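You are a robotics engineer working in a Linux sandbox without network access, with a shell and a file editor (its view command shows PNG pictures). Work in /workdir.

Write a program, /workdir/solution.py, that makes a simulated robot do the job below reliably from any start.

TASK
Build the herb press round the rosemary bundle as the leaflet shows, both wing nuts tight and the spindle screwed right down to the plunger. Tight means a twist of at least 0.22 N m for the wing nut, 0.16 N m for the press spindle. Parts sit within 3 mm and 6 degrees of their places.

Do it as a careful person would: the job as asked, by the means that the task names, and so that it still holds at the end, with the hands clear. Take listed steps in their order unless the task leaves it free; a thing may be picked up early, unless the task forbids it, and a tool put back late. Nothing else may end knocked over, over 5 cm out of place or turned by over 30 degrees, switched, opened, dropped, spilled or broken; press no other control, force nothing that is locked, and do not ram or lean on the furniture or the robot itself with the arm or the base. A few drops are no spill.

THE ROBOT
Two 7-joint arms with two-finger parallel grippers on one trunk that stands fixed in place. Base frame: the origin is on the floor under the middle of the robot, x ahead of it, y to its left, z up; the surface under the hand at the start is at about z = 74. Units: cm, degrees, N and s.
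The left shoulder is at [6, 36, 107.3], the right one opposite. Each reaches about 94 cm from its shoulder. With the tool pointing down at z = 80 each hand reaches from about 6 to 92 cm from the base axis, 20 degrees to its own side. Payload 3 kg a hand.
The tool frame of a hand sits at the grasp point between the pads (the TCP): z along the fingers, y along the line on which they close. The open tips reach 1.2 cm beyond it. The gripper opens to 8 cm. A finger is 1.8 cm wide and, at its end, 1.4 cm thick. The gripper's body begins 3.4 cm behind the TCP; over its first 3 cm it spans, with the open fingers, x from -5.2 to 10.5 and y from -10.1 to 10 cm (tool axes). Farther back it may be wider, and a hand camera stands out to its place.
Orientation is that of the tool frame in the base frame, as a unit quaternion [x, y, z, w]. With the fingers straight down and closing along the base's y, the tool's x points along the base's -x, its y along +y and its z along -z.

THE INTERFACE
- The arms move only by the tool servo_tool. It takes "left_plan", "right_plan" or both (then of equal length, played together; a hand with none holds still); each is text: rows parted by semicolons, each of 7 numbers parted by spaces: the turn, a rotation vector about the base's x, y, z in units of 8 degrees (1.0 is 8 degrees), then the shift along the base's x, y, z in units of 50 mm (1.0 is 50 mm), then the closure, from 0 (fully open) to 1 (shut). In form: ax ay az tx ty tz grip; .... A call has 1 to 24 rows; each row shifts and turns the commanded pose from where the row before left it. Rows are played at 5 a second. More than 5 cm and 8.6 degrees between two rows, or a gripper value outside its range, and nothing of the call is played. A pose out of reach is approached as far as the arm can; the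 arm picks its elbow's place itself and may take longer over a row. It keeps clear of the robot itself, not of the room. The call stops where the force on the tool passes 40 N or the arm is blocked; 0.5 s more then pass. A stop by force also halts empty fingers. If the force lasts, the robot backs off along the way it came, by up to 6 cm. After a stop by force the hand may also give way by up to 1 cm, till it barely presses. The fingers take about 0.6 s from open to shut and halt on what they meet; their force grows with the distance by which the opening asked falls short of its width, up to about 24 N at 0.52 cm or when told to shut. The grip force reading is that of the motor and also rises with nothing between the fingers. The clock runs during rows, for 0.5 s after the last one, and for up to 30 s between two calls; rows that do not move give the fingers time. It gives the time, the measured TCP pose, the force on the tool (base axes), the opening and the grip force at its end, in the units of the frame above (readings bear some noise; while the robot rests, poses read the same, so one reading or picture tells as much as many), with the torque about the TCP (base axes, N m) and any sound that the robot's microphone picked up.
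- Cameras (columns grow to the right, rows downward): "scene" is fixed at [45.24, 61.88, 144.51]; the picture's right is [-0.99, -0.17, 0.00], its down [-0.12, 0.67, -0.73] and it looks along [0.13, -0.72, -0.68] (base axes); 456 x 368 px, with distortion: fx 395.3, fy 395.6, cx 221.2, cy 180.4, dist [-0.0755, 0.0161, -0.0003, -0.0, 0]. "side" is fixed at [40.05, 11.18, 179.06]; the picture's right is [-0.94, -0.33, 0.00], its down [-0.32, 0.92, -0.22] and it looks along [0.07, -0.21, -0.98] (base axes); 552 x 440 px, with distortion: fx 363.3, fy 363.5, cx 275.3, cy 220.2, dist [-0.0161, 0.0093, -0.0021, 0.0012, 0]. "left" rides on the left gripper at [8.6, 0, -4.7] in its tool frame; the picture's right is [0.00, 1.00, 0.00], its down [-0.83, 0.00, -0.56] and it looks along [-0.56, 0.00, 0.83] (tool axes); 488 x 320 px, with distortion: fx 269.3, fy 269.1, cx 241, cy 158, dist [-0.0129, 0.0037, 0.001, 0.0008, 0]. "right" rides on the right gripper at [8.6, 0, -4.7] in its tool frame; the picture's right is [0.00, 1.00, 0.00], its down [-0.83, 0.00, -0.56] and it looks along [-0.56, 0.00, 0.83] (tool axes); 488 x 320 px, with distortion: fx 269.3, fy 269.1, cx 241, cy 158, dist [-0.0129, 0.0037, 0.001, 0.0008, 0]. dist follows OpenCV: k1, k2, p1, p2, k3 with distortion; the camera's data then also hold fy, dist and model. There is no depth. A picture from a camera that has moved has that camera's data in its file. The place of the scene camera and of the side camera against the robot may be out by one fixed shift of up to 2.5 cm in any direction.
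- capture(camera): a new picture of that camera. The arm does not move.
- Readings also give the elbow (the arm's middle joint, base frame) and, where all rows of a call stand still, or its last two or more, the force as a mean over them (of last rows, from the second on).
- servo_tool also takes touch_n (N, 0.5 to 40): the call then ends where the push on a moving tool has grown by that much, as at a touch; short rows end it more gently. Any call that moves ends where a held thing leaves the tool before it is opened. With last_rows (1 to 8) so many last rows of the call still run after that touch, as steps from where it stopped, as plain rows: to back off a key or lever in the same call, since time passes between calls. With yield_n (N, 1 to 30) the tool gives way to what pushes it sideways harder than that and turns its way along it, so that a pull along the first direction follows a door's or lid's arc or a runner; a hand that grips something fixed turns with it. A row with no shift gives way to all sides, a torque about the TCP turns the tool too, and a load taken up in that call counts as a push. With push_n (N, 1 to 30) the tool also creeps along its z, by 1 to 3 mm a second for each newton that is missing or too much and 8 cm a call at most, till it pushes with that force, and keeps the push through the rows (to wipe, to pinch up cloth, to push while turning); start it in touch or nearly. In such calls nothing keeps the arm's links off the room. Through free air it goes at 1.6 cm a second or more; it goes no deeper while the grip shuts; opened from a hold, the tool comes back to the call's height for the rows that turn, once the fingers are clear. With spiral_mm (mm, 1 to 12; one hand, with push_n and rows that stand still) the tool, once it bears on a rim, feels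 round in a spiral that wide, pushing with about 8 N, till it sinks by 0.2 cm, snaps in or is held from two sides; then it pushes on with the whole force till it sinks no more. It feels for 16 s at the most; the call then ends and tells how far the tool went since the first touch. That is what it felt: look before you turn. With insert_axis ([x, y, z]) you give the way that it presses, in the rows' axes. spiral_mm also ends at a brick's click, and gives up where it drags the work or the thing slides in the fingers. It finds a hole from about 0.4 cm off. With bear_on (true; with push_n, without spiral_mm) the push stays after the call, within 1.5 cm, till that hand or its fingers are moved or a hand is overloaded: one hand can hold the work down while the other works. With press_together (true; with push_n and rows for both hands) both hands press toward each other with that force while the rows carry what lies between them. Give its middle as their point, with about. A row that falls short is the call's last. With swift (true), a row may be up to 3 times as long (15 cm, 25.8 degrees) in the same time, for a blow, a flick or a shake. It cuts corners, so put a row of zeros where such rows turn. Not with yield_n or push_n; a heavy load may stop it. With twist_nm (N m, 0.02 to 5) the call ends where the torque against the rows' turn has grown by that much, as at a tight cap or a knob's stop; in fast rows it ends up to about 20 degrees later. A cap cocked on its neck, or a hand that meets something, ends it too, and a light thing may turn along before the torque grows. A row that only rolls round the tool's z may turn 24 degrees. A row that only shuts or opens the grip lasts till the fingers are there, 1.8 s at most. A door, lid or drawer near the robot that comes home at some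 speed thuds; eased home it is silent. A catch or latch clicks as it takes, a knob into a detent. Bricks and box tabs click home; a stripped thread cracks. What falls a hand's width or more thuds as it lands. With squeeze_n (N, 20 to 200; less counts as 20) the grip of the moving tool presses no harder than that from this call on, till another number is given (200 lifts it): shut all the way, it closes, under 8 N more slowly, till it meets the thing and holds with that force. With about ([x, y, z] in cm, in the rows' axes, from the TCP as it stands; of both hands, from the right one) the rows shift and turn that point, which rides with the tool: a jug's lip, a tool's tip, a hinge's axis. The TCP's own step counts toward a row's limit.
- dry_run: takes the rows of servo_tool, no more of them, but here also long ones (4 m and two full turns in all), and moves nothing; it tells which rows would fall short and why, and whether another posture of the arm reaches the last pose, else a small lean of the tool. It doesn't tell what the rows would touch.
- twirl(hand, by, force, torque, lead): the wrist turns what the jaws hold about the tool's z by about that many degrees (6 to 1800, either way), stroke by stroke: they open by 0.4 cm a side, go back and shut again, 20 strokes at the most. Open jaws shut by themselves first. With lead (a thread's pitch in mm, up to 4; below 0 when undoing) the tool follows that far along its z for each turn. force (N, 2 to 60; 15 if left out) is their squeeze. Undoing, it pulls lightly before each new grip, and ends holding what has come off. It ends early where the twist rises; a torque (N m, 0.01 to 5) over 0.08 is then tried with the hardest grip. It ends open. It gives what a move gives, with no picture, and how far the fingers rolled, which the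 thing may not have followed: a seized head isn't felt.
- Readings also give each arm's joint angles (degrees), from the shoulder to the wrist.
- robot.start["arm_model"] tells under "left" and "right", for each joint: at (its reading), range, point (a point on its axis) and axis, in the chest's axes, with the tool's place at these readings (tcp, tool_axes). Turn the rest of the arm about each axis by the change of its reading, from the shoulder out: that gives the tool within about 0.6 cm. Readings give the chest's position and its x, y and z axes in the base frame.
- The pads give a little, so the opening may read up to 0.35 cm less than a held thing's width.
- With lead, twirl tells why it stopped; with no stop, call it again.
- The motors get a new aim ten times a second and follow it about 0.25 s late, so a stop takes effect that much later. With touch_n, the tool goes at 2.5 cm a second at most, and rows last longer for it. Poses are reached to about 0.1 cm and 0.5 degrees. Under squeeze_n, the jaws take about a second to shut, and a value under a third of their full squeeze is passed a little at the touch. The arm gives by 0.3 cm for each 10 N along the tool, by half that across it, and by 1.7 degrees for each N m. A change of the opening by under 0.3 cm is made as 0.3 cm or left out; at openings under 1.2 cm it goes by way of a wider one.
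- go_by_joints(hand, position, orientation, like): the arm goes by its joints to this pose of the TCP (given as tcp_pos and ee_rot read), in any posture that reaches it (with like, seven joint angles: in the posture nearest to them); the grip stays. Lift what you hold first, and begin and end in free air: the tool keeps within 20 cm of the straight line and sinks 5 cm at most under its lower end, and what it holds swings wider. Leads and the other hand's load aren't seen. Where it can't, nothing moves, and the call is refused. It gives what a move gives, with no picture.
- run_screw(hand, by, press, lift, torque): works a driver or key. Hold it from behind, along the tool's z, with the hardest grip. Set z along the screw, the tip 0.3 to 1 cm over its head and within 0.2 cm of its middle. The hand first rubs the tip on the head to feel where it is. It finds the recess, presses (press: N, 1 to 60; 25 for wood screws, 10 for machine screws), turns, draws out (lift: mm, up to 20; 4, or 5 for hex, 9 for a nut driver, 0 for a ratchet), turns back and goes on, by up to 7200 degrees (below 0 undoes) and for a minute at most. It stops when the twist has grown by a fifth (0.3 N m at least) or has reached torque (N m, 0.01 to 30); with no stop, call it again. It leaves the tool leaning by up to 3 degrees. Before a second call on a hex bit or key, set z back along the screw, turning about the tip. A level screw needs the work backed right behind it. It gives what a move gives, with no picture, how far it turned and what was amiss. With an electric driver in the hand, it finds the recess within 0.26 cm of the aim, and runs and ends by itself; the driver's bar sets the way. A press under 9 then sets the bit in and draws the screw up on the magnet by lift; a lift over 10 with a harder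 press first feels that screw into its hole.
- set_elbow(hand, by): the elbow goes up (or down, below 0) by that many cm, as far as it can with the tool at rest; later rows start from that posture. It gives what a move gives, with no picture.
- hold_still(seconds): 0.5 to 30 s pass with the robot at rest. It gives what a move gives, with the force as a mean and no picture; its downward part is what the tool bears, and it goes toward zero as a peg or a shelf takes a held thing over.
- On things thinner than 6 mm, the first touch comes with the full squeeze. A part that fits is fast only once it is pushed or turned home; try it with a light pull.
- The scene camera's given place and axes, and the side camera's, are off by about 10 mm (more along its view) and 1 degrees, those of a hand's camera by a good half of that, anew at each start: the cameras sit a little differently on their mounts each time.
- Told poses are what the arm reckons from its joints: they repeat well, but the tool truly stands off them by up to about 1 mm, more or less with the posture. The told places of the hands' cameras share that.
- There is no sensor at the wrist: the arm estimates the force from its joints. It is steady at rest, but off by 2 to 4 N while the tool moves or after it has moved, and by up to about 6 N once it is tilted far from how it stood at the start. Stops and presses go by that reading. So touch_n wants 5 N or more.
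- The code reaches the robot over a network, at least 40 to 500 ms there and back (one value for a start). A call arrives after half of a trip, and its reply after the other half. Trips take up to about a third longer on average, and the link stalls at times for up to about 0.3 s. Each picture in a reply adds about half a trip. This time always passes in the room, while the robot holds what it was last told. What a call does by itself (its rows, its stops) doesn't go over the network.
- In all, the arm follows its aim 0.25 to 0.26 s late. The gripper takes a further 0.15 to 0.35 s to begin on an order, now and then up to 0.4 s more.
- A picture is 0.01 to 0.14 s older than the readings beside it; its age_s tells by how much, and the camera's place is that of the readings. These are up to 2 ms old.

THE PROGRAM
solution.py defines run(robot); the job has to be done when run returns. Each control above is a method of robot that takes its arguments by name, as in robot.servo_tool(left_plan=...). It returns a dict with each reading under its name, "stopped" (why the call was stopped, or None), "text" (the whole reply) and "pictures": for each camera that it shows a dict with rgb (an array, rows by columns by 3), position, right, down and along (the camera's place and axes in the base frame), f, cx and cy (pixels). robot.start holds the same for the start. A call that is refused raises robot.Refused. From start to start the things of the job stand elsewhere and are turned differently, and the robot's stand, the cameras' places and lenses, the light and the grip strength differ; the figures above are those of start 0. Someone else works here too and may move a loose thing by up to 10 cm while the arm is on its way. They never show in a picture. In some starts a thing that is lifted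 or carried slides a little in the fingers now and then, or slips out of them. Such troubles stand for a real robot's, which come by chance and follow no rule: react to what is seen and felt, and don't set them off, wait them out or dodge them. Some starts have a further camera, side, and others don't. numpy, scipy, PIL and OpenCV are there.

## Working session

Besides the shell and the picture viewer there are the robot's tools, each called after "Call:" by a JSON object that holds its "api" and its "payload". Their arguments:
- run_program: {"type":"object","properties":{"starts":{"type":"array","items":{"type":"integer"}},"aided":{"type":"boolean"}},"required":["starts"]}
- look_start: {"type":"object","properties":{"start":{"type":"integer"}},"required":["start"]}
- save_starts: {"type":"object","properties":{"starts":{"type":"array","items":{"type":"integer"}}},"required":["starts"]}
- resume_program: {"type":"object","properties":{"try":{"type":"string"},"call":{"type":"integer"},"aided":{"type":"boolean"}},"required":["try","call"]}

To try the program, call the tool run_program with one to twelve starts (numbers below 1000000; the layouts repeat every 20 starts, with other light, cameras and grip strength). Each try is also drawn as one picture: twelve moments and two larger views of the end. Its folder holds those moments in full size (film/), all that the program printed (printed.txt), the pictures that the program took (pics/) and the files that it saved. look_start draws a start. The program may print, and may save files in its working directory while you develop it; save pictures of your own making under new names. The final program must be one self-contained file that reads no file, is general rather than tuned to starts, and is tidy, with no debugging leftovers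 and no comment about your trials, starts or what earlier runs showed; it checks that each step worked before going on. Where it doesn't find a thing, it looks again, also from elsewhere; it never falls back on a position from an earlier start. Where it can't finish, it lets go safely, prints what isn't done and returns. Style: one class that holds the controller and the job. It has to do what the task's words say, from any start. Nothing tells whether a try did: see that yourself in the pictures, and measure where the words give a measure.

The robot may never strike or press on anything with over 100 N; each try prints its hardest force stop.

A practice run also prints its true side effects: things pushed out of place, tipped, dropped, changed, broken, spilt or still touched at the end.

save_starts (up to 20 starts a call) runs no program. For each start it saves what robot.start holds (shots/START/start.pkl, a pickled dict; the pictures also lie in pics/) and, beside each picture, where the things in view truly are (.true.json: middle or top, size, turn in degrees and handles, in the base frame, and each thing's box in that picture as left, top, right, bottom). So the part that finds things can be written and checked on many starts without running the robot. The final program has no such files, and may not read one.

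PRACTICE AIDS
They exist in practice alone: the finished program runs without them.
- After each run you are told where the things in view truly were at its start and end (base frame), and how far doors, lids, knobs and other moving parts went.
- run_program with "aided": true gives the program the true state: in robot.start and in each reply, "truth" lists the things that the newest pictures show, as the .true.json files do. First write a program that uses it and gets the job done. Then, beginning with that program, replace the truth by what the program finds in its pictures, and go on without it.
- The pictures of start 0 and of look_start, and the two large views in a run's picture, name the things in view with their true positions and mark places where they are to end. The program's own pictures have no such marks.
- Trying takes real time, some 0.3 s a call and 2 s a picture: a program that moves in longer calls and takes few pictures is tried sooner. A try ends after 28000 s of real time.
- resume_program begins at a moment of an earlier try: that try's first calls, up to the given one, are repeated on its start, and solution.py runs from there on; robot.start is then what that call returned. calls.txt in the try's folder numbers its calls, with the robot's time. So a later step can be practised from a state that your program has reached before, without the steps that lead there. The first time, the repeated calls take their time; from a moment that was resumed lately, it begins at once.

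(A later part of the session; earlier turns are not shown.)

```bash
cd /workdir && cat src/38_plan.py; cat dev/log.py; cat lq.sh; cat lg.py
```

```text
SIDE = {"left": 1, "right": -1}
SHOULDER = {hand: np.array([6, 36 * side, 107.3]) for hand, side in SIDE.items()}
REACH, ROLL = 70.3, 140
HAND_BOXES = np.array([[(-2.1, -10.2, -10.3), (2.1, 10.2, -3.4)], [(-5.2, -1.8, -8.3), (-2.1, 1.8, -4.5)],
                       [(2.1, -1.6, -10.3), (11, 1.6, -4.5)], [(-4.4, -4.4, -16), (4.4, 4.4, -10.3)],
                       [(-6, -6, -27), (6, 6, -16)]])
ARM_BOXES = np.array([[(-5, -4.6, -4.6), (12.5, 4.6, 4.6)], [(-4, -4, -28), (11, 4, -4.6)]])
BOX_CORNERS = grid((0, 0, 0), (1, 1, 1), 1)


def wrist_roll(hand, tool):
    """About how far the last joint stands from the middle of its range, and the yaw that belongs to this reading."""
    lean, yaw = swing_twist(tool)
    azimuth = bearing(tool[:3, 3] - SHOULDER[hand])
    middle = azimuth - 45 * SIDE[hand] - 0.7 * lean @ heading(azimuth)
    return wrap(yaw - middle), middle + wrap(yaw - middle)


def outward(hand, tool):
    """The level line from the shoulder to the tool."""
    return (tool[:3, 3] - SHOULDER[hand]) * [1, 1, 0]


def wrist_pose(hand, tool):
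    """About where the wrist is while the elbow is up, with z along the forearm and x to the side on which that bulges."""
    forearm, axis = unit(unit(outward(hand, tool)) - 0.7 * Z), tool[:3, 2]
    ahead = unit(forearm - axis * (forearm @ axis))
    return frame(tool[:3, 3] - 20.7 * axis - 8.8 * ahead, forearm, SIDE[hand] * np.cross(axis, ahead))


def stretch(hand, tool):
    return np.linalg.norm(wrist_pose(hand, tool)[:3, 3] - SHOULDER[hand])


def leg(hand, start, goal, step=4.5, turn=8.0, count=1):
    """The poses from a start to a goal, in even steps, that keep the wrist's roll within its range."""
    ends = np.array([[*tool[:3, 3], *swing_twist(tool)[0], wrist_roll(hand, tool)[1]] for tool in (start, goal)])
    change = ends[1] - ends[0]
    count = max(count, np.linalg.norm(change[:3]) / step, (np.linalg.norm(change[3:6]) + abs(change[6])) / turn)
    return [pose(v[:3], v[3:6]) @ hand_down((0, 0, 0), v[6]) for v in np.linspace(*ends, int(np.ceil(count)) + 1)[1:]]


def route(hand, stops, *steps):
    return [tool for start, goal in zip(stops, stops[1:]) for tool in leg(hand, start, goal, *steps)]


def plan_text(poses, closure):
    """The rows that lead from each pose to the next."""
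    rows = [[*turn_between(a, b) / 8, *(b[:3, 3] - a[:3, 3]) / 5, closure] for a, b in zip(poses, poses[1:])]
    return ";".join(" ".join(f"{value:.5f}" for value in row) for row in rows)


def camera_pose(eye, target, right=None):
    """The tool's pose with its camera at a point and looking at another."""
    along = unit(np.subtract(target, eye))
    return frame(eye, along, np.cross(Z, along) if right is None else right) @ inverse(CAMERA)


def way_out(tool):
    """The direction in which fingers slide off what they held: upward, or backward if the tool lies flat."""
    across = tool[:3, 1]
    return unit(Z - across * across[2]) if tool[2, 2] < -0.5 else unit(0.1 * Z - tool[:3, 2])


def gaps(boxes, at, scene):
    """How near boxes at a pose come to each thing of a scene, and last to the ground."""
    corners = apply(at, (boxes[:, :1] + BOX_CORNERS * (boxes[:, 1:] - boxes[:, :1])).reshape(-1, 3))
    near = ((scene.points > corners.min(axis=0) - 3) & (scene.points < corners.max(axis=0) + 3)).all(axis=1)
    beyond = np.abs(apply(inverse(at), scene.points[near])[:, None] - boxes.mean(axis=1)) - (boxes[:, 1] - boxes[:, 0]) / 2
    out = np.full(scene.owners[-1] + 1, 3.0)
    np.minimum.at(out, scene.owners[near], np.linalg.norm(np.maximum(beyond, 0), axis=2).min(axis=1))
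    return np.append(out, (corners[:, 2] - ground(corners, scene.floors)).min())


def pose_cost(hand, tool, opening, scene):
    """How awkward a pose is for a hand, and the way out of it; infinite where it is out of reach or touches."""
    roll, reach = wrist_roll(hand, tool)[0], max(stretch(hand, shifted(tool, 7 * k * way_out(tool))) for k in (0, 1))
    line = outward(hand, tool)
    forward = swing_twist(tool)[0] @ np.cross(unit(line), Z)
    if abs(roll) > ROLL or reach > REACH or tool[2, 2] > 0.1 or forward > max(np.linalg.norm(line) - 35, 25):
        return np.inf
    arm = gaps(ARM_BOXES, wrist_pose(hand, tool), scene).min()
    if arm < 1:
        return np.inf
    cost = 0.5 * (roll / ROLL) ** 4 + max(reach - 66, 0) ** 2 / 40 + max(forward - 15, 0) / 15 + 3 - arm
    cost += 10 * sum(np.linalg.norm((snag - tool)[:3, 3]) < 10 and angle_between(snag[:3, 2], tool[:3, 2]) < 15
                     for snag in scene.snags)
    for boxes, least, ample in ((HAND_BOXES, 0.4, 2.5), (finger_boxes(opening), 0.02, 0.9)):
        gap = gaps(boxes, tool, scene)
        if gap.min() > least:
            shifts = [out * way_out(tool) + up * Z for out, up in ((1.2, 0), (2.5, 0), (5, 0), (7, 2.5), (7, 7), (7, 11))]
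            gap = np.min([gap] + [gaps(boxes, shifted(tool, shift), scene) for shift in shifts], axis=0)
        if gap.min() <= least:
            return np.inf
        cost += (ample * np.maximum(1 - gap[:-1] / ample, 0) ** 2 + 4 * np.maximum(least + 0.33 - gap[:-1], 0)).sum()
    return cost


def grips(at, opening, widths, leans, yaws=range(0, 360, 15), cost=0.0, nudge=np.eye(4), low=False, rough=False):
    """Ways to take a part: the tool at a point of it, leaning about the line of closing, at any of the yaws about its axis.

    A low grip is made with the fingertips at the ground; after a rough one the part has to be put down and taken anew.
    """
    return [Record(tool=pose(at, Y * lean) @ hand_down((0, 0, 0)) @ nudge, opening=opening, widths=widths, yaws=yaws,
                   lean=lean, cost=cost + abs(lean) / 50, low=low, rough=rough) for lean in leans]


def grip_frame(part):
    """The part's pose; if it lies, it is rolled about its axis till its y axis is level."""
    axis = part.pose[:3, 2]
    return part.pose if axis[2] > 0.7 else frame(part.pose[:3, 3], axis, Z)


def grip_pose(part, grip, yaw, floors):
    """The tool's pose for a grip; for a low grip the fingertips are brought down to the ground."""
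    tool = grip_frame(part) @ pose(turn=Z * yaw) @ grip.tool
    if grip.low:
        tips = apply(tool, [(x, y * (grip.opening / 2 + 1.42), 1.2) for x in (-0.9, 0.9) for y in (-1, 1)])
        tool = shifted(tool, Z * min(0.03 - (tips[:, 2] - ground(tips, floors)).min(), 1.1))
    return tool


BOTH_WAYS = (0, 180)
SLIGHT = (0, 12, -12, 24, -24)
STEEP = (40, -40, 55, -55, 70, -70, 90, -90)
RAISING_GRIPS = {"nut": grips((0, 0, 1.4), 5.6, (1.3, 4.2), (70,), (0,), low=True)[0],
                 "spindle": grips((0, 0, 4.6), 3.6, (0.7, 1.25), (75,), (0,), nudge=pose(-Z * 0.5))[0]}
GRIPS = {
    "base": [grip for flip in BOTH_WAYS for grip in
             grips((0, 5.5, 2.87), 2.0, (0.4, 1.0), SLIGHT, [*range(-30, 31, 15), *range(150, 211, 15)], nudge=pose(turn=Z * flip))],
    "pan": [grip for flip in BOTH_WAYS for grip in grips((0, 4.95, 2.2), 2.6, (0.12, 0.8), SLIGHT, nudge=pose(turn=Z * flip))],
    "disc": grips((0, 0, 2.2), 7.8, (5.5, 6.2), SLIGHT[:3]) + grips((0, 0, 2.6), 7.8, (5.5, 6.2), SLIGHT[1:], cost=0.3),
    "tube": grips((0, 0, 4.6), 7.6, (4.5, 5.2), SLIGHT + STEEP),
    "bundle": grips((0, 0, 3.9), 6.8, (3.5, 4.3), SLIGHT + STEEP),
    "plunger": grips((0, 0, 2.6), 4.8, (1.4, 2.0), SLIGHT) + grips((0, 0, 2.7), 4.0, (1.4, 2.0), STEEP),
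    "sleeve": grips((0, 0, 9.2), 4.6, (1.5, 2.1), SLIGHT) + grips((0, 0, 8), 4.6, (1.5, 2.1), (90, -90), low=True),
    "crossbar": grips((0, 0, 1.4), 6.0, (2.9, 3.4), SLIGHT[:3], BOTH_WAYS)
    + grips((0, 0, 1.8), 4.4, (2.9, 3.4), SLIGHT[:3], BOTH_WAYS, cost=1)
    + [grip for roll in (15, -15, 30, -30) for grip in
       grips((0, 0, 1.0), 5.0, (1.2, 3.8), SLIGHT[:3], BOTH_WAYS, 2 + abs(roll) / 30, pose(turn=X * roll), low=True, rough=True)],
    "nut": grips((0, 0, 1.55), 4.0, (1.3, 1.85), (0,), BOTH_WAYS)
    + grips((0, 0, 1.3), 5.0, (0.2, 4.2), SLIGHT, range(0, 360, 30), 2.5, low=True, rough=True)
    + [RAISING_GRIPS["nut"]] + grips((0, 0, 1.4), 5.6, (1.3, 4.2), (90, -90, 106, -106, 123, -123), BOTH_WAYS, low=True)
    + [grip for skew in (0, -20, 20, -45, 45, -70, 70, -90, 90) for aside in (0, -0.5, 0.5) for grip in
       grips((0, 0, 1.2), 5.2 - abs(skew) / 75, (0.2, 4.2), (90, -90, 123, -123), BOTH_WAYS, 2 + abs(skew) / 40 + abs(aside),
             pose(X * aside, Z * skew), low=True, rough=True)],
    "spindle": grips((0, 0, 7.6), 6.6, (3.7, 4.7), (0,), range(0, 360, 60))
    + [grip for height in (4.6, 3.6, 2.6) for opening in (3.6, 2.2) for back in (0, 0.5) for side in (1, -1) for grip in
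       grips((0, 0, height), opening, (0.7, 1.25), (75 * side, 90 * side), (90 - 90 * side,),
             (4.6 - height) / 4 + (3.6 - opening) / 5 + back, pose(-Z * back), rough=side < 0)]
    + grips((0, 0, 7.4), 6.0, (3.7, 4.7), (90, -90, 75, -75), BOTH_WAYS, 2, pose(-Z * 0.3), rough=True)
    + [grip for skew in (-90, 90) for grip in
       grips((0, 0, 7.4), 3.0, (1.2, 2.0), (90, -90), BOTH_WAYS, 2, pose(-Z * 1.9, Z * skew), rough=True)]
    + grips((0, 0, 1.0), 2.4, (0.7, 1.25), (75, -75), BOTH_WAYS, 3, low=True, rough=True),
}


def place(mate, at, entry=0.0, drop=0.0, opening=None, yaws=range(0, 360, 15), snug=True, stance=np.eye(4), thread=None):
    """A place on another part. The first touch may come `entry` above it, and the part is let go `drop` above it."""
    return Record(mate=mate, offset=pose(at), entry=entry, drop=drop, opening=opening, yaws=yaws, snug=snug, stance=stance,
                  thread=thread)


def goal_pose(target, yaw=0.0, above=0.0):
    return target.mate.pose @ target.offset @ pose(Z * above, Z * yaw) @ target.stance


NUT_THREAD = Record(pitch=0.14, depth=0.8, flats=180, opening=5.2, torque=0.22)
SPINDLE_THREAD = Record(pitch=0.5, depth=2.5, flats=60, opening=5.8, torque=0.16)
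ORDER = ("pan", "disc", "tube", "bundle", "plunger", "sleeve", "sleeve", "crossbar", "nut", "nut", "spindle")
TAPS = 0.15 * np.array([0 * X, X, -X, Y, -Y])
PARKED = {hand: hand_down([45, 48 * side, 104]) for hand, side in SIDE.items()}
WORK_AREA = ((38, -62), (92, 58))
SURVEY = [((44, 26, 112), (64, 28), None), ((58, 50, 108), (66, 28), None), ((72, 44, 113), (74, 36), -Y),
          ((76, 22, 113), (74, 16), -Y), ((66, 22, 104), (68, -2), None), ((44, 16, 108), (64, 0), None),
          ((56, 8, 108), (70, 30), None)]
SURVEY_ORDER = {"left": (0, 1, 2, 3, 4, 5, 6), "right": (6, 5, 4, 1, 2, 3, 0)}


import resource, os, re, pickle, time, traceback, functools
LOG = Record(f=None, depth=0, views=[], truth={}, t0=time.time(), tag='')
TRUE = {'base':'press base','pan':'drip pan','disc':'drain disc','tube':'sieve tube','bundle':'rosemary bundle','plunger':'red plunger','crossbar':'wooden crossbar','sleeve':'black sleeve','nut':'wing nut','spindle':'press spindle'}
def P(*a):
    LOG.f.write('  '*LOG.depth+' '.join(str(x) for x in a)+'\n'); LOG.f.flush()
def r2(v,n=2): return '['+' '.join(f'{x:.{n}f}' for x in np.ravel(v))+']'
def err(part):
    l=LOG.truth.get(TRUE.get(part.kind),[])
    s=f'{part.kind} {r2(centre(part))} tilt {angle_between(part.pose[:3,2],Z):.1f} sc {part.score:.2f}'
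    if not l: return s
    t=min(l,key=lambda t:np.linalg.norm(centre(part)-t['centre']))
    return s+f" ERR {r2(centre(part)-t['centre'])} ttilt {t['tilt']} yaw {bearing(part.pose[:,0]):.0f}/{t['yaw']:.0f}"
def tl(h,T):
    l,y=swing_twist(T); return f'{h[0]} {r2(T[:3,3],1)} lean {np.linalg.norm(l):.0f} roll {wrist_roll(h,T)[0]:.0f} str {stretch(h,T):.0f}'
def brief(x):
    if isinstance(x,Record):
        if hasattr(x,'kind'): return err(x)
        if hasattr(x,'grip') and hasattr(x,'tool'): return f'way({tl(x.hand,x.tool)} glean {x.grip.lean} at {r2(x.grip.tool[:3,3],1)} cost {x.cost:.1f})'
        if hasattr(x,'mate'): return f'on {x.mate.kind} {r2(x.offset[:3,3],1)}'
        if hasattr(x,'image'): return f'view{x.no}'
        return '.'
    if isinstance(x,np.ndarray): return r2(x[:3,3]) if x.shape==(4,4) else r2(x)
    if isinstance(x,list): return f'list{len(x)}'
    if isinstance(x,(float,np.floating)): return f'{x:.2f}'
    if isinstance(x,tuple): return ''
    return str(x)
def wrap_method(name,enter=True):
    f=getattr(HerbPress,name)
    @functools.wraps(f)
    def g(self,*a,**k):
        if enter: P(f'> {name}',*[brief(x) for x in a],f't={self.now["time_s"]} n={LOG.n} r={time.time()-LOG.t0:.0f}')
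        LOG.depth+=1
        try: r=f(self,*a,**k)
        finally: LOG.depth-=1
        extra=''
        if name in('confirm','find','let_go','screw_down') and hasattr(a[0],'kind'): extra=err(a[0])
        if name=='measure_load': extra=err(self.load.part)+f' held {r2(self.load.held[:3,3])} ax {r2(self.load.held[:3,2])} x {r2(self.load.held[:3,0])} {LOG.fit/.7:.2f} {LOG.rates[-1:]}'
        if name=='stroke': extra=r2(self.load.part.pose[:3,3])
        if name=='lower': extra=f'left {self.aim[a[0]][2,3]-a[1]:.2f}'
        if name=='confirm': extra+=f' rate {LOG.rates[-1]}'
        if name=='follow_press': extra=err(self.part('base'))+f' fit {LOG.fit:.2f}'
        if name=='first_look': extra=''.join('\n    '+err(p) for p in self.parts)
        if name in('confirm','measure_load'): LOG.rates=[]
        P(f'< {name}' if enter else f'- {name} '+' '.join(brief(x) for x in a[:2]),'=',brief(r),extra)
        return r
    setattr(HerbPress,name,g)
for n in 'first_look find look_closer look_round survey grasp put insert let_go set_down install screw_down bring_base_near'.split(): wrap_method(n)
for n in 'confirm follow_press measure_load plan lower stroke wanted_shift'.split(): wrap_method(n,False)
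LOG.rates=[]; LOG.n=0; LOG.fit=0
_rate,_fit,_call,_snap,_reach=rate,fit_pose,HerbPress.call,HerbPress.snap,HerbPress.in_reach
def rate(*a,**k):
    r=_rate(*a,**k); LOG.rates.append(round(float(r),2)); return r
def fit_pose(*a,**k):
    LOG.fit=_fit(*a,**k); return LOG.fit
def note(r):
    if r.get('truth'):
        T={}
        for t in r['truth']: T.setdefault(t['name'],[]).append(t)
        LOG.truth.update(T)
def call(self,control,**k):
    r=_call(self,control,**k); LOG.n+=1; note(r)
    if control=='set_elbow': P(f". {LOG.n} elbow {k['hand']} {r[k['hand']+'_elbow']} q={r2(r[k['hand']+'_joint angles'],0)} t={r['time_s']}",[l for l in r['text'].split('\n') if not re.match(r'(time_s|left_|right_|chest|truth|\w+ joints allow)',l)])
    if control=='servo_tool':
        h='left' if 'left_plan' in k else 'right'; n=self.now
        extra=[l for l in n['text'].split('\n') if l and not re.match(r'(time_s|left_|right_|chest|truth|\w+ joints allow|\w+ hand: (played|all))',l)]
        opts={a:b for a,b in k.items() if 'plan' not in a}; rows=k[h+'_plan'].count(';')+1
        if opts or r['stopped'] or rows==1 or any('heard' in l or 'reach' in l for l in extra):
            P(f". {LOG.n} {h[0]}{rows} {opts or ''} p={n[h+'_tcp_pos']} F={n[h+'_ft_force']} M={n[h+'_moment'][2]} w={n[h+'_gripper_width']} g={n[h+'_finger_force']} q={r2(n[h+'_joint angles'][2:],0)}",'STOP' if r['stopped'] else '',' | '.join(extra).replace("the commanded pose now lies on the row's line, as far along as the tool got",'')[:330])
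    return r
def snap(self,hand):
    v=_snap(self,hand); v.no=len(LOG.views)
    LOG.views.append(dict(pic={k:(cv2.imencode('.png',x)[1] if k=='rgb' else x) for k,x in self.now['pictures'][hand].items()},hand=hand,width=self.width(hand),truth=self.now.get('truth'),n=LOG.n,t=self.now['time_s'],
        parts=[(p.kind,p.pose.copy(),p.mate is not None) for p in self.parts],held=self.load and (self.load.part.kind,self.load.held.copy())))
    return v
def in_reach(self,hand,*tools):
    r=_reach(self,hand,*tools); LOG.n+=1
    if not r: P('  unreachable',tl(hand,tools[-1]))
    return r
HerbPress.call,HerbPress.snap,HerbPress.in_reach=call,snap,in_reach
_init=HerbPress.__init__
def init(self,robot): _init(self,robot); LOG.press=self
HerbPress.__init__=init
def traced(name):
    f=getattr(HerbPress,name)
    def g(self):
        try: return f(self)
        except Exception: P(traceback.format_exc()[-900:]); raise
    setattr(HerbPress,name,g)
traced('build'); traced('finish')
_run=run
def run(robot):
    LOG.f=open('out.txt','w'); note(robot.start)
    try: _run(robot)
    except Exception: P(traceback.format_exc()); print('CRASH',traceback.format_exc()[-300:])
    finally:
        s=LOG.press; P('end',s.now['time_s'],'real',round(time.time()-LOG.t0),s.undone)
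        print('t',s.now['time_s'],'real',round(time.time()-LOG.t0),'MB',resource.getrusage(resource.RUSAGE_SELF).ru_maxrss//1024)
        pickle.dump(dict(views=LOG.views,bias=s.bias,mounts=s.mounts,white=s.white,leaflet=s.leaflet,parts=[(p.kind,p.pose,p.mate is not None) for p in s.parts]),open('log.pkl','wb'))
#!/bin/bash
# lq.sh RUN FROM-regex N : terse log
python lg.py "$1" "$2" 100000 | grep -vE '^ *- (stroke|follow|lower)|twist_nm.*q=\[[-0-9 ]+\] *$|> (insert|look_closer)|< look_closer|touch_n.*q=\[[-0-9 ]+\] *$|- plan list[0-9]+ = None' | sed -E 's/ r=[0-9]+//; s/stopped in row [0-9]+: //; s/; the commanded pose is now the measured one//; s/ x \[[^]]*\]//' | uniq | head -${3:-80} | cut -c1-${4:-190}
import sys,re
run=sys.argv[1]; a=sys.argv[2] if len(sys.argv)>2 else ''; n=int(sys.argv[3]) if len(sys.argv)>3 else 10**6
import glob
L=open(sorted(glob.glob(f'runs/{run}'))[-1]+'/out.txt').read().split('\n')
on=not a; last=''; k=0
for l in L:
    if a and re.search(a,l): on=True
    if not on: continue
    s=l.strip()
    if re.match(r'< (put|grasp|insert) = True|< (let_go|install|set_down|look_round|survey)|> (look_round|survey|let_go)',s): continue
    if s.startswith('- confirm'): s='- confirm '+s[s.index('view'):]
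    if s.startswith('- plan'): s='- plan '+s[s.index('list'):]
    if s.startswith('> grasp'): s='> grasp '+s[s.index(' t='):]
    if s.startswith('- follow_press'): s='- follow '+s[s.index('ERR') if 'ERR' in s else s.index('base'):]
    s=re.sub(r'stops so far[^|]*','',s).replace('the force on the tool changed by as much as was asked','touch').replace(' (right hand)','').replace(' (left hand)','')
    if re.match(r'\. \d+ [lr]1  p',s) and 'heard' not in s and 'STOP' not in s and '-v' not in sys.argv: continue
    if s==last: continue
    last=s; print(' '*((len(l)-len(l.lstrip()))//2)+s[:230]); k+=1
    if k>=n: break
```

```bash
cd /workdir && cat src/25_parts.py; cat src/35_search.py
```

```text
def wing(turn):
    outline = [(0.7, 0.12), (1.36, 0.39), (1.95, 1.35), (1.71, 2.18), (1.13, 2.1), (0.7, 1.0)]
    return solid("glinting", outline, -0.18, 0.18, place=pose(turn=Z * turn) @ pose(turn=X * 90), gap=0.15)


def knob(radius, z0, z1):
    outline = np.stack([circle(radius, 6, 30 + aside) for aside in (-4, 4)], axis=1).reshape(-1, 2)
    return solid("black", outline, z0, z1, gap=0.2)


def pair(colour, radius, z0, z1, gap):
    return [solid(colour, radius, z0, z1, place=pose(X * x), gap=gap) for x in (-ROD_SPREAD, ROD_SPREAD)]


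TABLE = 74.0
BOARD = 0.8
ROD_SPREAD = 7.8
SHAPES = {
    "base": [solid("teal", rounded_box(10, 6.4, 1.5), 0, 1.45, gap=0.5), solid("teal", 5.8, 1.45, 2.25, 5.17, gap=0.5),
             *pair("steel", 0.4, 1.45, 14.9, 0.4)],
    "pan": [solid("steel", 5.1, 0, 3.2, 4.8, gap=0.4), solid("steel", 4.8, 0, 0.4, gap=0.6), solid("steel", 0.4, 0.4, 1.4)],
    "disc": [solid("white", 3.0, 0, 2.1, 2.55), solid("white", 2.55, 0, 1.2, 0.43)],
    "tube": [solid("steel", 2.5, 0, 6, 2.23)],
    "bundle": [solid("green", 2.02, 0.5, 4.5), solid("green", 1.57, 0, 5)],
    "plunger": [solid("red", 2.12, 0, 0.78), solid("red", 0.88, 0.78, 3.4)],
    "sleeve": [solid("black", 0.93, 0, 11, 0.57)],
    "crossbar": [solid("brown", rounded_box(9.5, 1.6, 0.55), 0, 1.4, 0.6), solid("brass", 1.3, 1.4, 1.8, 0.72, gap=0.2),
                 *pair("black", 0.43, 1.35, 1.4, 0.2)],
    "nut": [solid("glinting", 0.84, 0, 1.2, 0.42, gap=0.15), wing(0), wing(180)],
    "spindle": [solid("glinting", 0.55, 0, 6.55, gap=0.2), knob(2.28, 6.55, 7.91), knob(1.98, 7.91, 8.2)],
    "left board": [solid("wood", rounded_box(13.5, 15.5, 0.05), 0, 0.8, gap=1.0)],
    "right board": [solid("wood", rounded_box(13.5, 15.5, 0.05), 0, 0.8, gap=1.0),
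                    solid("wood", rounded_box(1.8, 1.8, 0.05), 0.8, 4.3, 0.6, pose([8, 3, 0]), gap=0.8),
                    *[solid("wood", 0.35, 0.8, 3.0, place=pose([x, 7, 0]), gap=1.0) for x in (-9, -2)]],
}
COLOURS = {
    "teal": [(-0.39, -0.05, -0.7), (0.17, 0.17, 0.7)],
    "wood": [(0.2, 0.34, -0.4), (0.08, 0.13, 0.45)],
    "green": [(0.06, 0.33, -0.56), (0.07, 0.14, 0.5)],
    "red": [(0.9, 0.16, -0.9), (0.33, 0.3, 0.7)],
    "brown": [(0.3, 0.3, -1.15), (0.12, 0.2, 0.35)],
    "brass": [(0.23, 0.68, -0.74), (0.12, 0.18, 0.55)],
    "black": [(0.04, 0.05, -1.45), (0.14, 0.2, 0.5)],
    "steel": [(0.02, 0.04, -0.35), (0.1, 0.16, 0.8)],
    "white": [(0.0, 0.03, -0.1), (0.08, 0.13, 0.55)],
}




def describe(view, white):
    """Adds to a view its maps: of what the fingers leave free, of the edges' directions and of the likeness to each colour."""
    height, width = view.image.shape[:2]
    pixels = np.mgrid[:width:4, :height:4].T
    ways = apply(CAMERA, 30 * rays(view, pixels.reshape(-1, 2)))
    free = ~hidden(view.fingers, ways, CAMERA[:3, 3], grow=0.3).reshape(pixels.shape[:2])
    view.free = np.pad(np.kron(free, np.ones((4, 4)))[2:height - 2, 2:width - 2], 2).astype(np.float32)
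    dx, dy = (cv2.Sobel(view.image, -1, *order, scale=0.125) / (view.image + 25) for order in ((1, 0), (0, 1)))
    xx, yy, xy = (dx * dx).sum(axis=2), (dy * dy).sum(axis=2), (dx * dy).sum(axis=2)
    field = np.dstack([xx - yy, 2 * xy, xx + yy]) * (view.free / (xx + yy + 0.04 ** 2))[..., None]
    view.fields = [cv2.GaussianBlur(field[..., :2], (0, 0), blur)[::2, ::2].copy() for blur in (2.5, 7)]
    shades, wide = tints(view.image, white), cv2.GaussianBlur(field, (0, 0), 4)
    likeness = {name: np.exp(-0.5 * (((shades - np.float32(mean)) / np.float32(spread)) ** 2).sum(axis=2))
                for name, (mean, spread) in COLOURS.items()}
    busy = np.clip((wide[..., 2] - np.hypot(wide[..., 0], wide[..., 1])) / 0.15, 0, 1)
    likeness["glinting"] = busy * (0.3 + 0.7 * likeness["steel"])
    view.likeness = {name: np.uint8(255 * like + 0.5) for name, like in likeness.items()}


def without(view, parts):
    """A copy of a view in whose maps the known parts are blanked out, but for the flat ones that others may lie on."""
    free = np.ones(view.image.shape[:2], np.float32)
    for part in parts:
        for s in part.solids[2 if part.kind == "base" else 1 if part.kind in FLOORS else 0:]:
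            pixels, depth = project(view, apply(part.pose, s.points))
            if depth.min() > 3:
                cv2.fillConvexPoly(free, cv2.convexHull(pixels.round().astype(np.int32)), 0)
    return changed(view, free=view.free * cv2.erode(free, np.ones((5, 5))))


def thinned(count, most):
    return np.unique((np.arange(most) * 0.618034 % 1 * count).astype(int))[:count]


def look_scores(part, turn, spots, views, coarse=False):
    """How well the part, so turned and with its middle at each of the spots, meets the pictures' edges and colours."""
    edges, colours = np.zeros((2, len(spots), 2))
    skins = [(s.colour, s.skin[thinned(len(s.skin), 1 + 30 // len(part.solids))]) for s in part.solids]
    tiles = np.unique(np.floor((spots[:, :2] - spots[:, :2].min(axis=0)) / 14) @ [100, 1], return_inverse=True)[1]
    for tile in range(tiles.max() + 1):
        chosen = np.nonzero(tiles == tile)[0]
        middle = spots[chosen].mean(axis=0)
        at, shifts = pose(middle - turn @ part.middle, turn), (spots[chosen] - middle)[:, None]
        for view in views:
            pixel, depth = project(view, middle)
            margin = view.focal[0] * (part.radius + np.abs(shifts).max()) / max(depth, 1)
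            if not 3 < depth < 62 or (np.abs(pixel - view.centre) > view.centre + margin).any():
                continue
            points, tangents = contour(part.solids, apply(inverse(at), view.eye[:3, 3]))
            if not len(points):
                continue
            some = thinned(len(points), 64)
            world = apply(at, points[some])
            du, dv = unit(project(view, world + 0.02 * tangents[some] @ turn.T)[0] - project(view, world)[0]).T
            pixels = project(view, world + shifts)[0]
            field, free = sample(view.fields[1 if coarse or depth < 14 else 0], pixels / 2), sample(view.free, pixels)
            met = field[..., 0] * (dv * dv - du * du) - field[..., 1] * 2 * du * dv
            edges[chosen] += np.mean([free * met, free], axis=2).T
            for colour, skin in skins:
                pixels = project(view, apply(at, skin) + shifts)[0]
                free = sample(view.free, pixels)
                colours[chosen] += np.mean([free * sample(view.likeness[colour], pixels) / 255, free], axis=2).T / len(skins)
    least = np.clip(0.6 * len(views), 0.6, 1.8)
    return edges[:, 0] / np.maximum(edges[:, 1], least), colours[:, 0] / np.maximum(colours[:, 1], least)


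def ground(places, floors):
    """The height of the table, or of a flat thing on it, at each place."""
    height = np.full(places.shape[:-1], TABLE)
    for floor in floors:
        plate, local = floor.solids[0], (places[..., :2] - floor.pose[:2, 3]) @ floor.pose[:2, :2]
        height[(np.abs(local) < plate.outline.max(axis=0)).all(axis=-1)] = TABLE + plate.z1
    return height


def resting(part, turn, places, floors):
    """Where the middle of a part, so turned, comes to rest at each place."""
    points = (part.cloud - part.middle) @ turn.T
    points = points[points[:, 2] < points[:, 2].min() + 1.7]
    points = np.vstack([points[thinned(len(points), 80)], points[points[:, 2].argmin()]])
    return np.column_stack([places, (ground(places[:, None] + points[:, :2], floors) - points[:, 2]).max(axis=1)])


def grid(low, high, step):
    """Points that fill a box of any dimension."""
    return np.mgrid[tuple(slice(a, b + 1e-6, step) for a, b in zip(low, high))].reshape(len(low), -1).T


def rate(part, views, slack, others, **how):
    """Fits a part to the views and gives it a score, near 1 where its edges and colours are all there."""
    share = fit_pose(part, views, slack, others, **how)
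    colour = look_scores(part, part.pose[:3, :3], centre(part)[None], views)[1][0]
    part.score = share / FULL_SHARE * min(1, colour / 0.3)
    return part.score


def best_fit(part, choices, views, others, slack=(1, 1, 0.4, 10, 10, 10), count=4, **how):
    """A copy of the part at the best of many poses, given as pairs of an orientation and spots for its middle."""
    options = []
    for turn, spots in choices:
        edges, colours = look_scores(part, turn, spots, views)
        merit = edges * (colours + 0.2)
        options.append((merit.max(), pose(spots[merit.argmax()] - turn @ part.middle, turn)))
    trials = [changed(part, pose=at) for _, at in sorted(options, key=lambda option: -option[0])[:count]]
    for keep in (1 + count // 5, 1):
        trials = sorted(trials, key=lambda trial: -rate(trial, views, slack, others, **how))[:keep]
    return trials[0]


def search(kind, views, area, others, tries=8):
    """The likeliest poses of a kind of part that rests within an area, as parts with a score, the best first."""
    part, stances, found = make_part(kind, np.eye(4)), STANCES[kind], []
    floors = [other for other in others if other.kind in FLOORS and kind not in FLOORS]
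    blanked = [without(view, others) for view in views]
    large = part.radius > 8
    places = grid(*area, 1.5 if large else 0.8)
    rough = np.zeros(len(places))
    for turn in stances.rough:
        edges, colours = look_scores(part, turn, resting(part, turn, places, floors), blanked, large)
        rough = np.maximum(rough, (np.maximum(edges, 0) + stances.lenience) * colours)
    while not found or (len(found) < tries and rough.max() > 0 and found[-1].score <= SURE):
        place = places[rough.argmax()]
        rough[np.linalg.norm(places - place, axis=1) < 2.5] = 0
        near = grid(place - 2.4, place + 2.4, 0.6) if part.radius > 4 else grid(place - 1.2, place + 1.2, 0.4)
        nearest = np.argsort([np.linalg.norm(view.eye[:3, 3] - [*place, TABLE]) for view in views])
        seeing = [k for k in nearest if in_sight(views[k], np.array([[*place, TABLE + 2]]))[0]][:6]
        choices = [(turn, resting(part, turn, near, floors)) for turn in stances.all]
        found.append(best_fit(part, choices, [blanked[k] for k in seeing], others))
        found[-1].views = [views[k] for k in seeing]
    return sorted(found, key=lambda trial: -trial.score)


def right_way_round(board, views):
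    """The pose of a board, turned by half a turn if its stand is seen better that way."""
    poses = [board.pose @ pose(turn=Z * flip) for flip in (0, 180)]
    return max(poses, key=lambda at: fit_pose(make_part("stand", at, board.solids[1:2]), views, (0.2, 0.2, 0.1, 1, 1, 2)))


def slid(part, view, slides):
    """A copy of a held part, moved down the pads by the one of the slides that the picture shows best."""
    down, trials = -unit(Z - view.tool[:3, 1] * view.tool[2, 1]), []
    for by in slides:
        trial = changed(part, pose=shifted(part.pose, down * by))
        trial.score = fit_pose(trial, [view], (0.05, 0.05, 0.12, 0.2, 0.3, 1.5), (), view.tool, (2, 1.5, 1)) / FULL_SHARE
        points, tangents = visible_edges(view, trial, ())
        if len(points):
            match = match_edges(view, trial.pose, points, tangents, 1)
            across = np.abs(unit(match.pull) @ down)
            trials.append((trial, (match.met - 0.3) @ across, across.sum(), 0.04 * by if by > 0 else -0.15 * by))
    most = max([5] + [count for _, _, count, _ in trials])
    return max(trials, key=lambda t: 0.5 * t[0].score + t[1] / most - t[3], default=[changed(part, score=0)])[0]


def swung(part, view, anyhow):
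    """A copy of a held part at the best of the poses to which it may have swung, or tumbled anyhow, between the pads."""
    tool, held = view.tool, inverse(view.tool) @ part.pose
    swings = [pose(turn=[0, y, z]) for y in range(-48, 49, 8) for z in ((0, -20, 20, -40, 40) if anyhow else (0,))]
    rolls = [pose(turn=Z * roll) for roll in (range(0, 180, 20) if anyhow else (0,))]
    slides = grid((-1.5, 0, -0.9), (1.5, 0, 1.5), 0.3) @ tool[:3, :3].T
    poses = [tool @ swing @ held @ roll for swing in swings for roll in rolls]
    return best_fit(part, [(at[:3, :3], apply(at, part.middle) + slides) for at in poses], [view], (), LOOSE[anyhow], 6, axes=tool)


def find_leaflet(cloud, behind):
    """Points on the face of the leaflet, which stands behind some x and leans back, from the points seen in space."""
    cloud = cloud[(cloud[:, 2] > TABLE + 2) & (cloud[:, 0] > behind)]
    cloud = cloud[thinned(len(cloud), 600)]
    votes = [(0, 0.0, behind + 8, [-60, 60])]
    for yaw in range(-30, 31):
        depth = cloud @ heading(yaw) - (cloud[:, 2] - TABLE) * LEAFLET.slope
        close = np.abs(depth - depth[:, None]) < 0.5
        if len(cloud) and close.sum(axis=1).max() > 8:
            k = close.sum(axis=1).argmax()
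            low, high = np.percentile(cloud[close[k]] @ heading(yaw + 90), [4, 96])
            votes.append((close[k].sum(), yaw, depth[k], [min(low, high - LEAFLET.width), max(high, low + LEAFLET.width)]))
    _, yaw, depth, (low, high) = max(votes)
    across, up = grid((low, 0), (high, LEAFLET.height), 1.3).T
    return apply(pose(TABLE * Z, Z * yaw), np.column_stack([depth - 0.7 + up * LEAFLET.slope, across, up]))


def spun(step, span=360, tilts=(0,), rolls=(0,)):
    """Orientations: rolled about the part's own axis, tilted about its x axis and then turned about the upright."""
    return [(pose(turn=Z * yaw) @ pose(turn=X * tilt) @ pose(turn=Z * roll))[:3, :3]
            for yaw in np.arange(0, span, step) for tilt in tilts for roll in rolls]


def round_stances(*fallen, span=360):
    upright = [np.eye(3)]
    return Record(rough=upright + spun(span / 6, span, fallen), lenience=0.05,
                  all=upright + spun(45, tilts=[14]) + spun(12, span, fallen))


FULL_SHARE = 0.7
SURE, FAIR, LIKELY = 0.8, 0.66, 0.45
LOOSE = {False: (0.25, 0.05, 0.25, 1.5, 6, 1.5), True: (0.3, 0.15, 0.3, 10, 10, 10)}
FLOORS = ("left board", "right board", "base")
LEAFLET = Record(width=42, height=26.5, slope=0.364)
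STANCES = {
    "left board": Record(rough=spun(8, 180), all=spun(3, 180), lenience=0.02),
    "right board": Record(rough=spun(8, 180), all=spun(3, 360), lenience=0.02),
    "base": Record(rough=spun(20, 180), all=spun(6, 180), lenience=0.1),
    "pan": round_stances(),
    "disc": round_stances(),
    "tube": round_stances(90, span=180),
    "bundle": round_stances(90, span=180),
    "plunger": round_stances(116),
    "sleeve": round_stances(90, span=180),
    "crossbar": Record(rough=spun(15, 180), all=spun(6, 180, tilts=[-90, -20, 0, 20, 90]), lenience=0.1),
    "nut": Record(rough=spun(90, tilts=[90]), lenience=0.3,
                  all=spun(20, 180) + spun(20, tilts=[90], rolls=[-54, -18, 0, 18, 54]) + spun(20, tilts=[123])),
    "spindle": Record(rough=spun(30, tilts=[75]), all=spun(15, 60) + spun(12, tilts=[70, 79], rolls=[-20, 0, 20]), lenience=0.1),
}
```

```bash
cd /workdir && cat t15.py; cat lab2.py; ls shots runs | head -120 | tr '\n' ' '; cat build.py; cat ed.py
```

```text
from lab2 import *
def tl(h,T):
    l,y=swing_twist(T); return f'{h[0]} {r2(T[:3,3],1)} lean {np.linalg.norm(l):.0f} roll {wrist_roll(h,T)[0]:.0f} str {stretch(h,T):.0f}'
def show(p,part,target):
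    t0=time.time(); pk=p.pickups(part); t1=time.time(); st=p.stopovers(part); t2=time.time()
    for i,g in enumerate([target,*st,None]):
        w=p.plan(part,pk,g)
        if w: break
    print(part.kind,r2(centre(part),1),'tilt %.0f'%angle_between(part.pose[:3,2],Z),'axis %.0f'%bearing(part.pose[:,2]),len(pk),'goal',i,len(st),w and (tl(w.hand,w.tool),w.grip.lean,round(w.cost,1),w.grip.rough),g and r2(g.offset[:3,3],1),g and list(g.yaws)[:30] if i>1 else '','%.1f %.1f %.1f s'%(t1-t0,t2-t1,time.time()-t2))
    return w
if __name__=='__main__':
  for run in sys.argv[1:]:
   for d in sorted(glob.glob('runs/'+run)):
    if not os.path.exists(d+"/log.pkl"): continue
    L=Log(os.path.basename(d)); print(d)
    ks=[k for k,l in enumerate(L.raw) if any(kind=='crossbar' and m for kind,_,m in l['parts'])]
    k=ks[3] if len(ks)>3 else len(L.raw)-1
    p=L.press(k); p.working='right'
    T=dict(zip(ORDER,p.places()))
    for part in p.parts:
        if part.kind in('nut','spindle','crossbar') and not part.mate: show(p,part,T[part.kind])
import pickle,glob,sys,os,time
for f in sorted(glob.glob('/workdir/src/*.py')): exec(compile(open(f).read(),f,'exec'))
TRUE = {'base':'press base','pan':'drip pan','disc':'drain disc','tube':'sieve tube','bundle':'rosemary bundle','plunger':'red plunger','crossbar':'wooden crossbar','sleeve':'black sleeve','nut':'wing nut','spindle':'press spindle'}
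np.set_printoptions(precision=2,suppress=True,linewidth=200)
def r2(v,n=2): return '['+' '.join(f'{x:.{n}f}' for x in np.ravel(v))+']'
class Log:
    def __init__(s,run):
        s.dir=sorted(glob.glob(f'/workdir/runs/{run}'))[-1]
        s.d=pickle.load(open(s.dir+'/log.pkl','rb')); s.raw=s.d['views']; s.cache={}
    def view(s,k):
        if k not in s.cache:
            l=s.raw[k]; pic=dict(l['pic']); pic['rgb']=cv2.imdecode(pic['rgb'],1)
            v=make_view(pic,l['hand'],l['width']); v.rgb=pic['rgb']
            v.tool=shifted(v.tool,-s.d['bias'][v.hand]); v.eye=v.tool@s.d['mounts'][v.hand]; describe(v,s.d['white'][v.hand]); v.no=k
            s.cache[k]=v
        return s.cache[k]
    def parts(s,k):
        out=[make_part(kind,p.copy()) for kind,p,m in s.raw[k]['parts']]
        for p,(_,_,m) in zip(out,s.raw[k]['parts']): p.score=1.0; p.mate=out[0] if m else None
        return out
    def truth(s,k,kind,near):
        l=[t for t in s.raw[k]['truth'] or [] if t['name']==TRUE[kind]]
        return min(l,key=lambda t:np.linalg.norm(np.subtract(t['centre'],near))) if l else None
    def press(s,k):
        class R: start={'left_tcp_pos':[45,48,104],'right_tcp_pos':[45,-48,104],'left_ee_rot':[0,1,0,0],'right_ee_rot':[0,1,0,0],'text':''}
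        p=HerbPress(R()); p.parts=s.parts(k); p.leaflet=s.d['leaflet']; p.mounts=s.d['mounts']; p.in_reach=lambda *a:True; p.working=s.raw[k]['hand']
        return p
def draw(v,parts,sc=2,crop=None,pad=10,size=None,others=None):
    im=cv2.resize((255*(v.rgb[:,:,::-1]/255.)**0.75).astype(np.uint8),None,fx=sc,fy=sc,interpolation=cv2.INTER_CUBIC); U=[]
    for p in parts:
        e=visible_edges(v,p,parts if others is None else others)
        if not len(e[0]): continue
        m=match_edges(v,p.pose,*e,1)
        if crop is None or p is crop: U.append(m.pixels)
        for u,o,w in zip(m.pixels,m.offset,m.met):
            cv2.circle(im,tuple(np.round(((u+.5)*sc-.5)*4).astype(int)),4,(0,255,0) if w>0.3 else (0,0,255),-1,cv2.LINE_AA,2)
    if crop is not None and U:
        U=np.vstack(U); c=(U.min(0)+U.max(0))/2; r=(U.max(0)-U.min(0)).max()/2+pad
        im=cv2.getRectSubPix(im,(int(2*r*sc),)*2,tuple(c*sc))
    if size: im=cv2.resize(im,(size,size),interpolation=cv2.INTER_AREA)
    return im[::-1,::-1].copy()
def tile(ims,cols,name):
    h,w=max(i.shape[0] for i in ims),max(i.shape[1] for i in ims)
    ims=[np.pad(i,((0,h-i.shape[0]),(0,w-i.shape[1]),(0,0))) for i in ims]
    while len(ims)%cols: ims.append(np.zeros_like(ims[0]))
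    cv2.imwrite(f'/workdir/v/{name}.png',np.vstack([np.hstack(ims[i:i+cols]) for i in range(0,len(ims),cols)]))
def label(im,t): return cv2.putText(im,str(t),(4,16),0,0.55,(0,255,255),1,cv2.LINE_AA)
import re
def closer_calls(L,kind):
    """(start n, guess centre, view numbers, result line) of each look_closer."""
    lines=open(L.dir+'/out.txt').read().split('\n'); out=[]
    for i,l in enumerate(lines):
        m=re.search(r'> look_closer '+kind+r' \[(\S+) (\S+) (\S+)\].* n=(\d+)',l)
        if not m: continue
        res=next((x for x in lines[i:] if '< look_closer' in x),'')
        cnt=next((int(re.search(r'list(\d+)',x).group(1)) for x in lines[i:] if '< look_round' in x),0)
        n=int(m.group(4)); ks=[k for k,r in enumerate(L.raw) if r['n']>n][:cnt]
        if ks: out.append((n,np.array([float(m.group(j)) for j in (1,2,3)]),ks,res.strip()))
    return out
runs: 002_start5 003_start5 004_start0 005_start2 006_start2 007_start2 008_start2 009_start2 010_start2 011_start2 012_start2 013_start2 014_start10 014_start23 014_start46 014_start78 015_start20 015_start24 015_start27 015_start29 015_start30 015_start31 015_start32 015_start35 015_start36 015_start38 015_start39 015_start43 016_start0 016_start2 016_start5 017_start11 017_start16 017_start19 017_start2 017_start4 017_start7 018_start101 018_start103 018_start106 018_start107 018_start108 018_start109 018_start110 018_start112 018_start113 018_start116 018_start117 018_start119 019_start101 019_start103 019_start107 019_start108 019_start109 019_start110 019_start112 019_start113 019_start117 019_start119 019_start5002 019_start5011 020_start0 020_start5  shots: 0 1 10 11 12 13 14 15 16 17 18 19 2 3 4 5 6 7 8 9 import sys,glob
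parts=sys.argv[1:]
out=''
for p in parts:
    for f in sorted(glob.glob(p)): out+=open(f).read()
open('solution.py','w').write(out)
compile(out,'solution.py','exec')
def sub(path, *pairs):
    s=open(path).read()
    for a,b in pairs:
        assert s.count(a)==1,(path,a,s.count(a))
        s=s.replace(a,b)
    open(path,'w').write(s)
def method(path,name,text):
    import re
    s=open(path).read()
    m=re.search(r'^( *)def '+name+r'\(.*?(?=^\1(def |# |class )|^(def |[A-Z_]+[ ,])|\Z)',s,re.S|re.M); assert m,name
    old=m.group(0); tail=old[len(old.rstrip('\n')):]
    s=s[:m.start()]+(text.strip('\n')+tail if text.strip() else '')+s[m.end():]
    open(path,'w').write(s)
```

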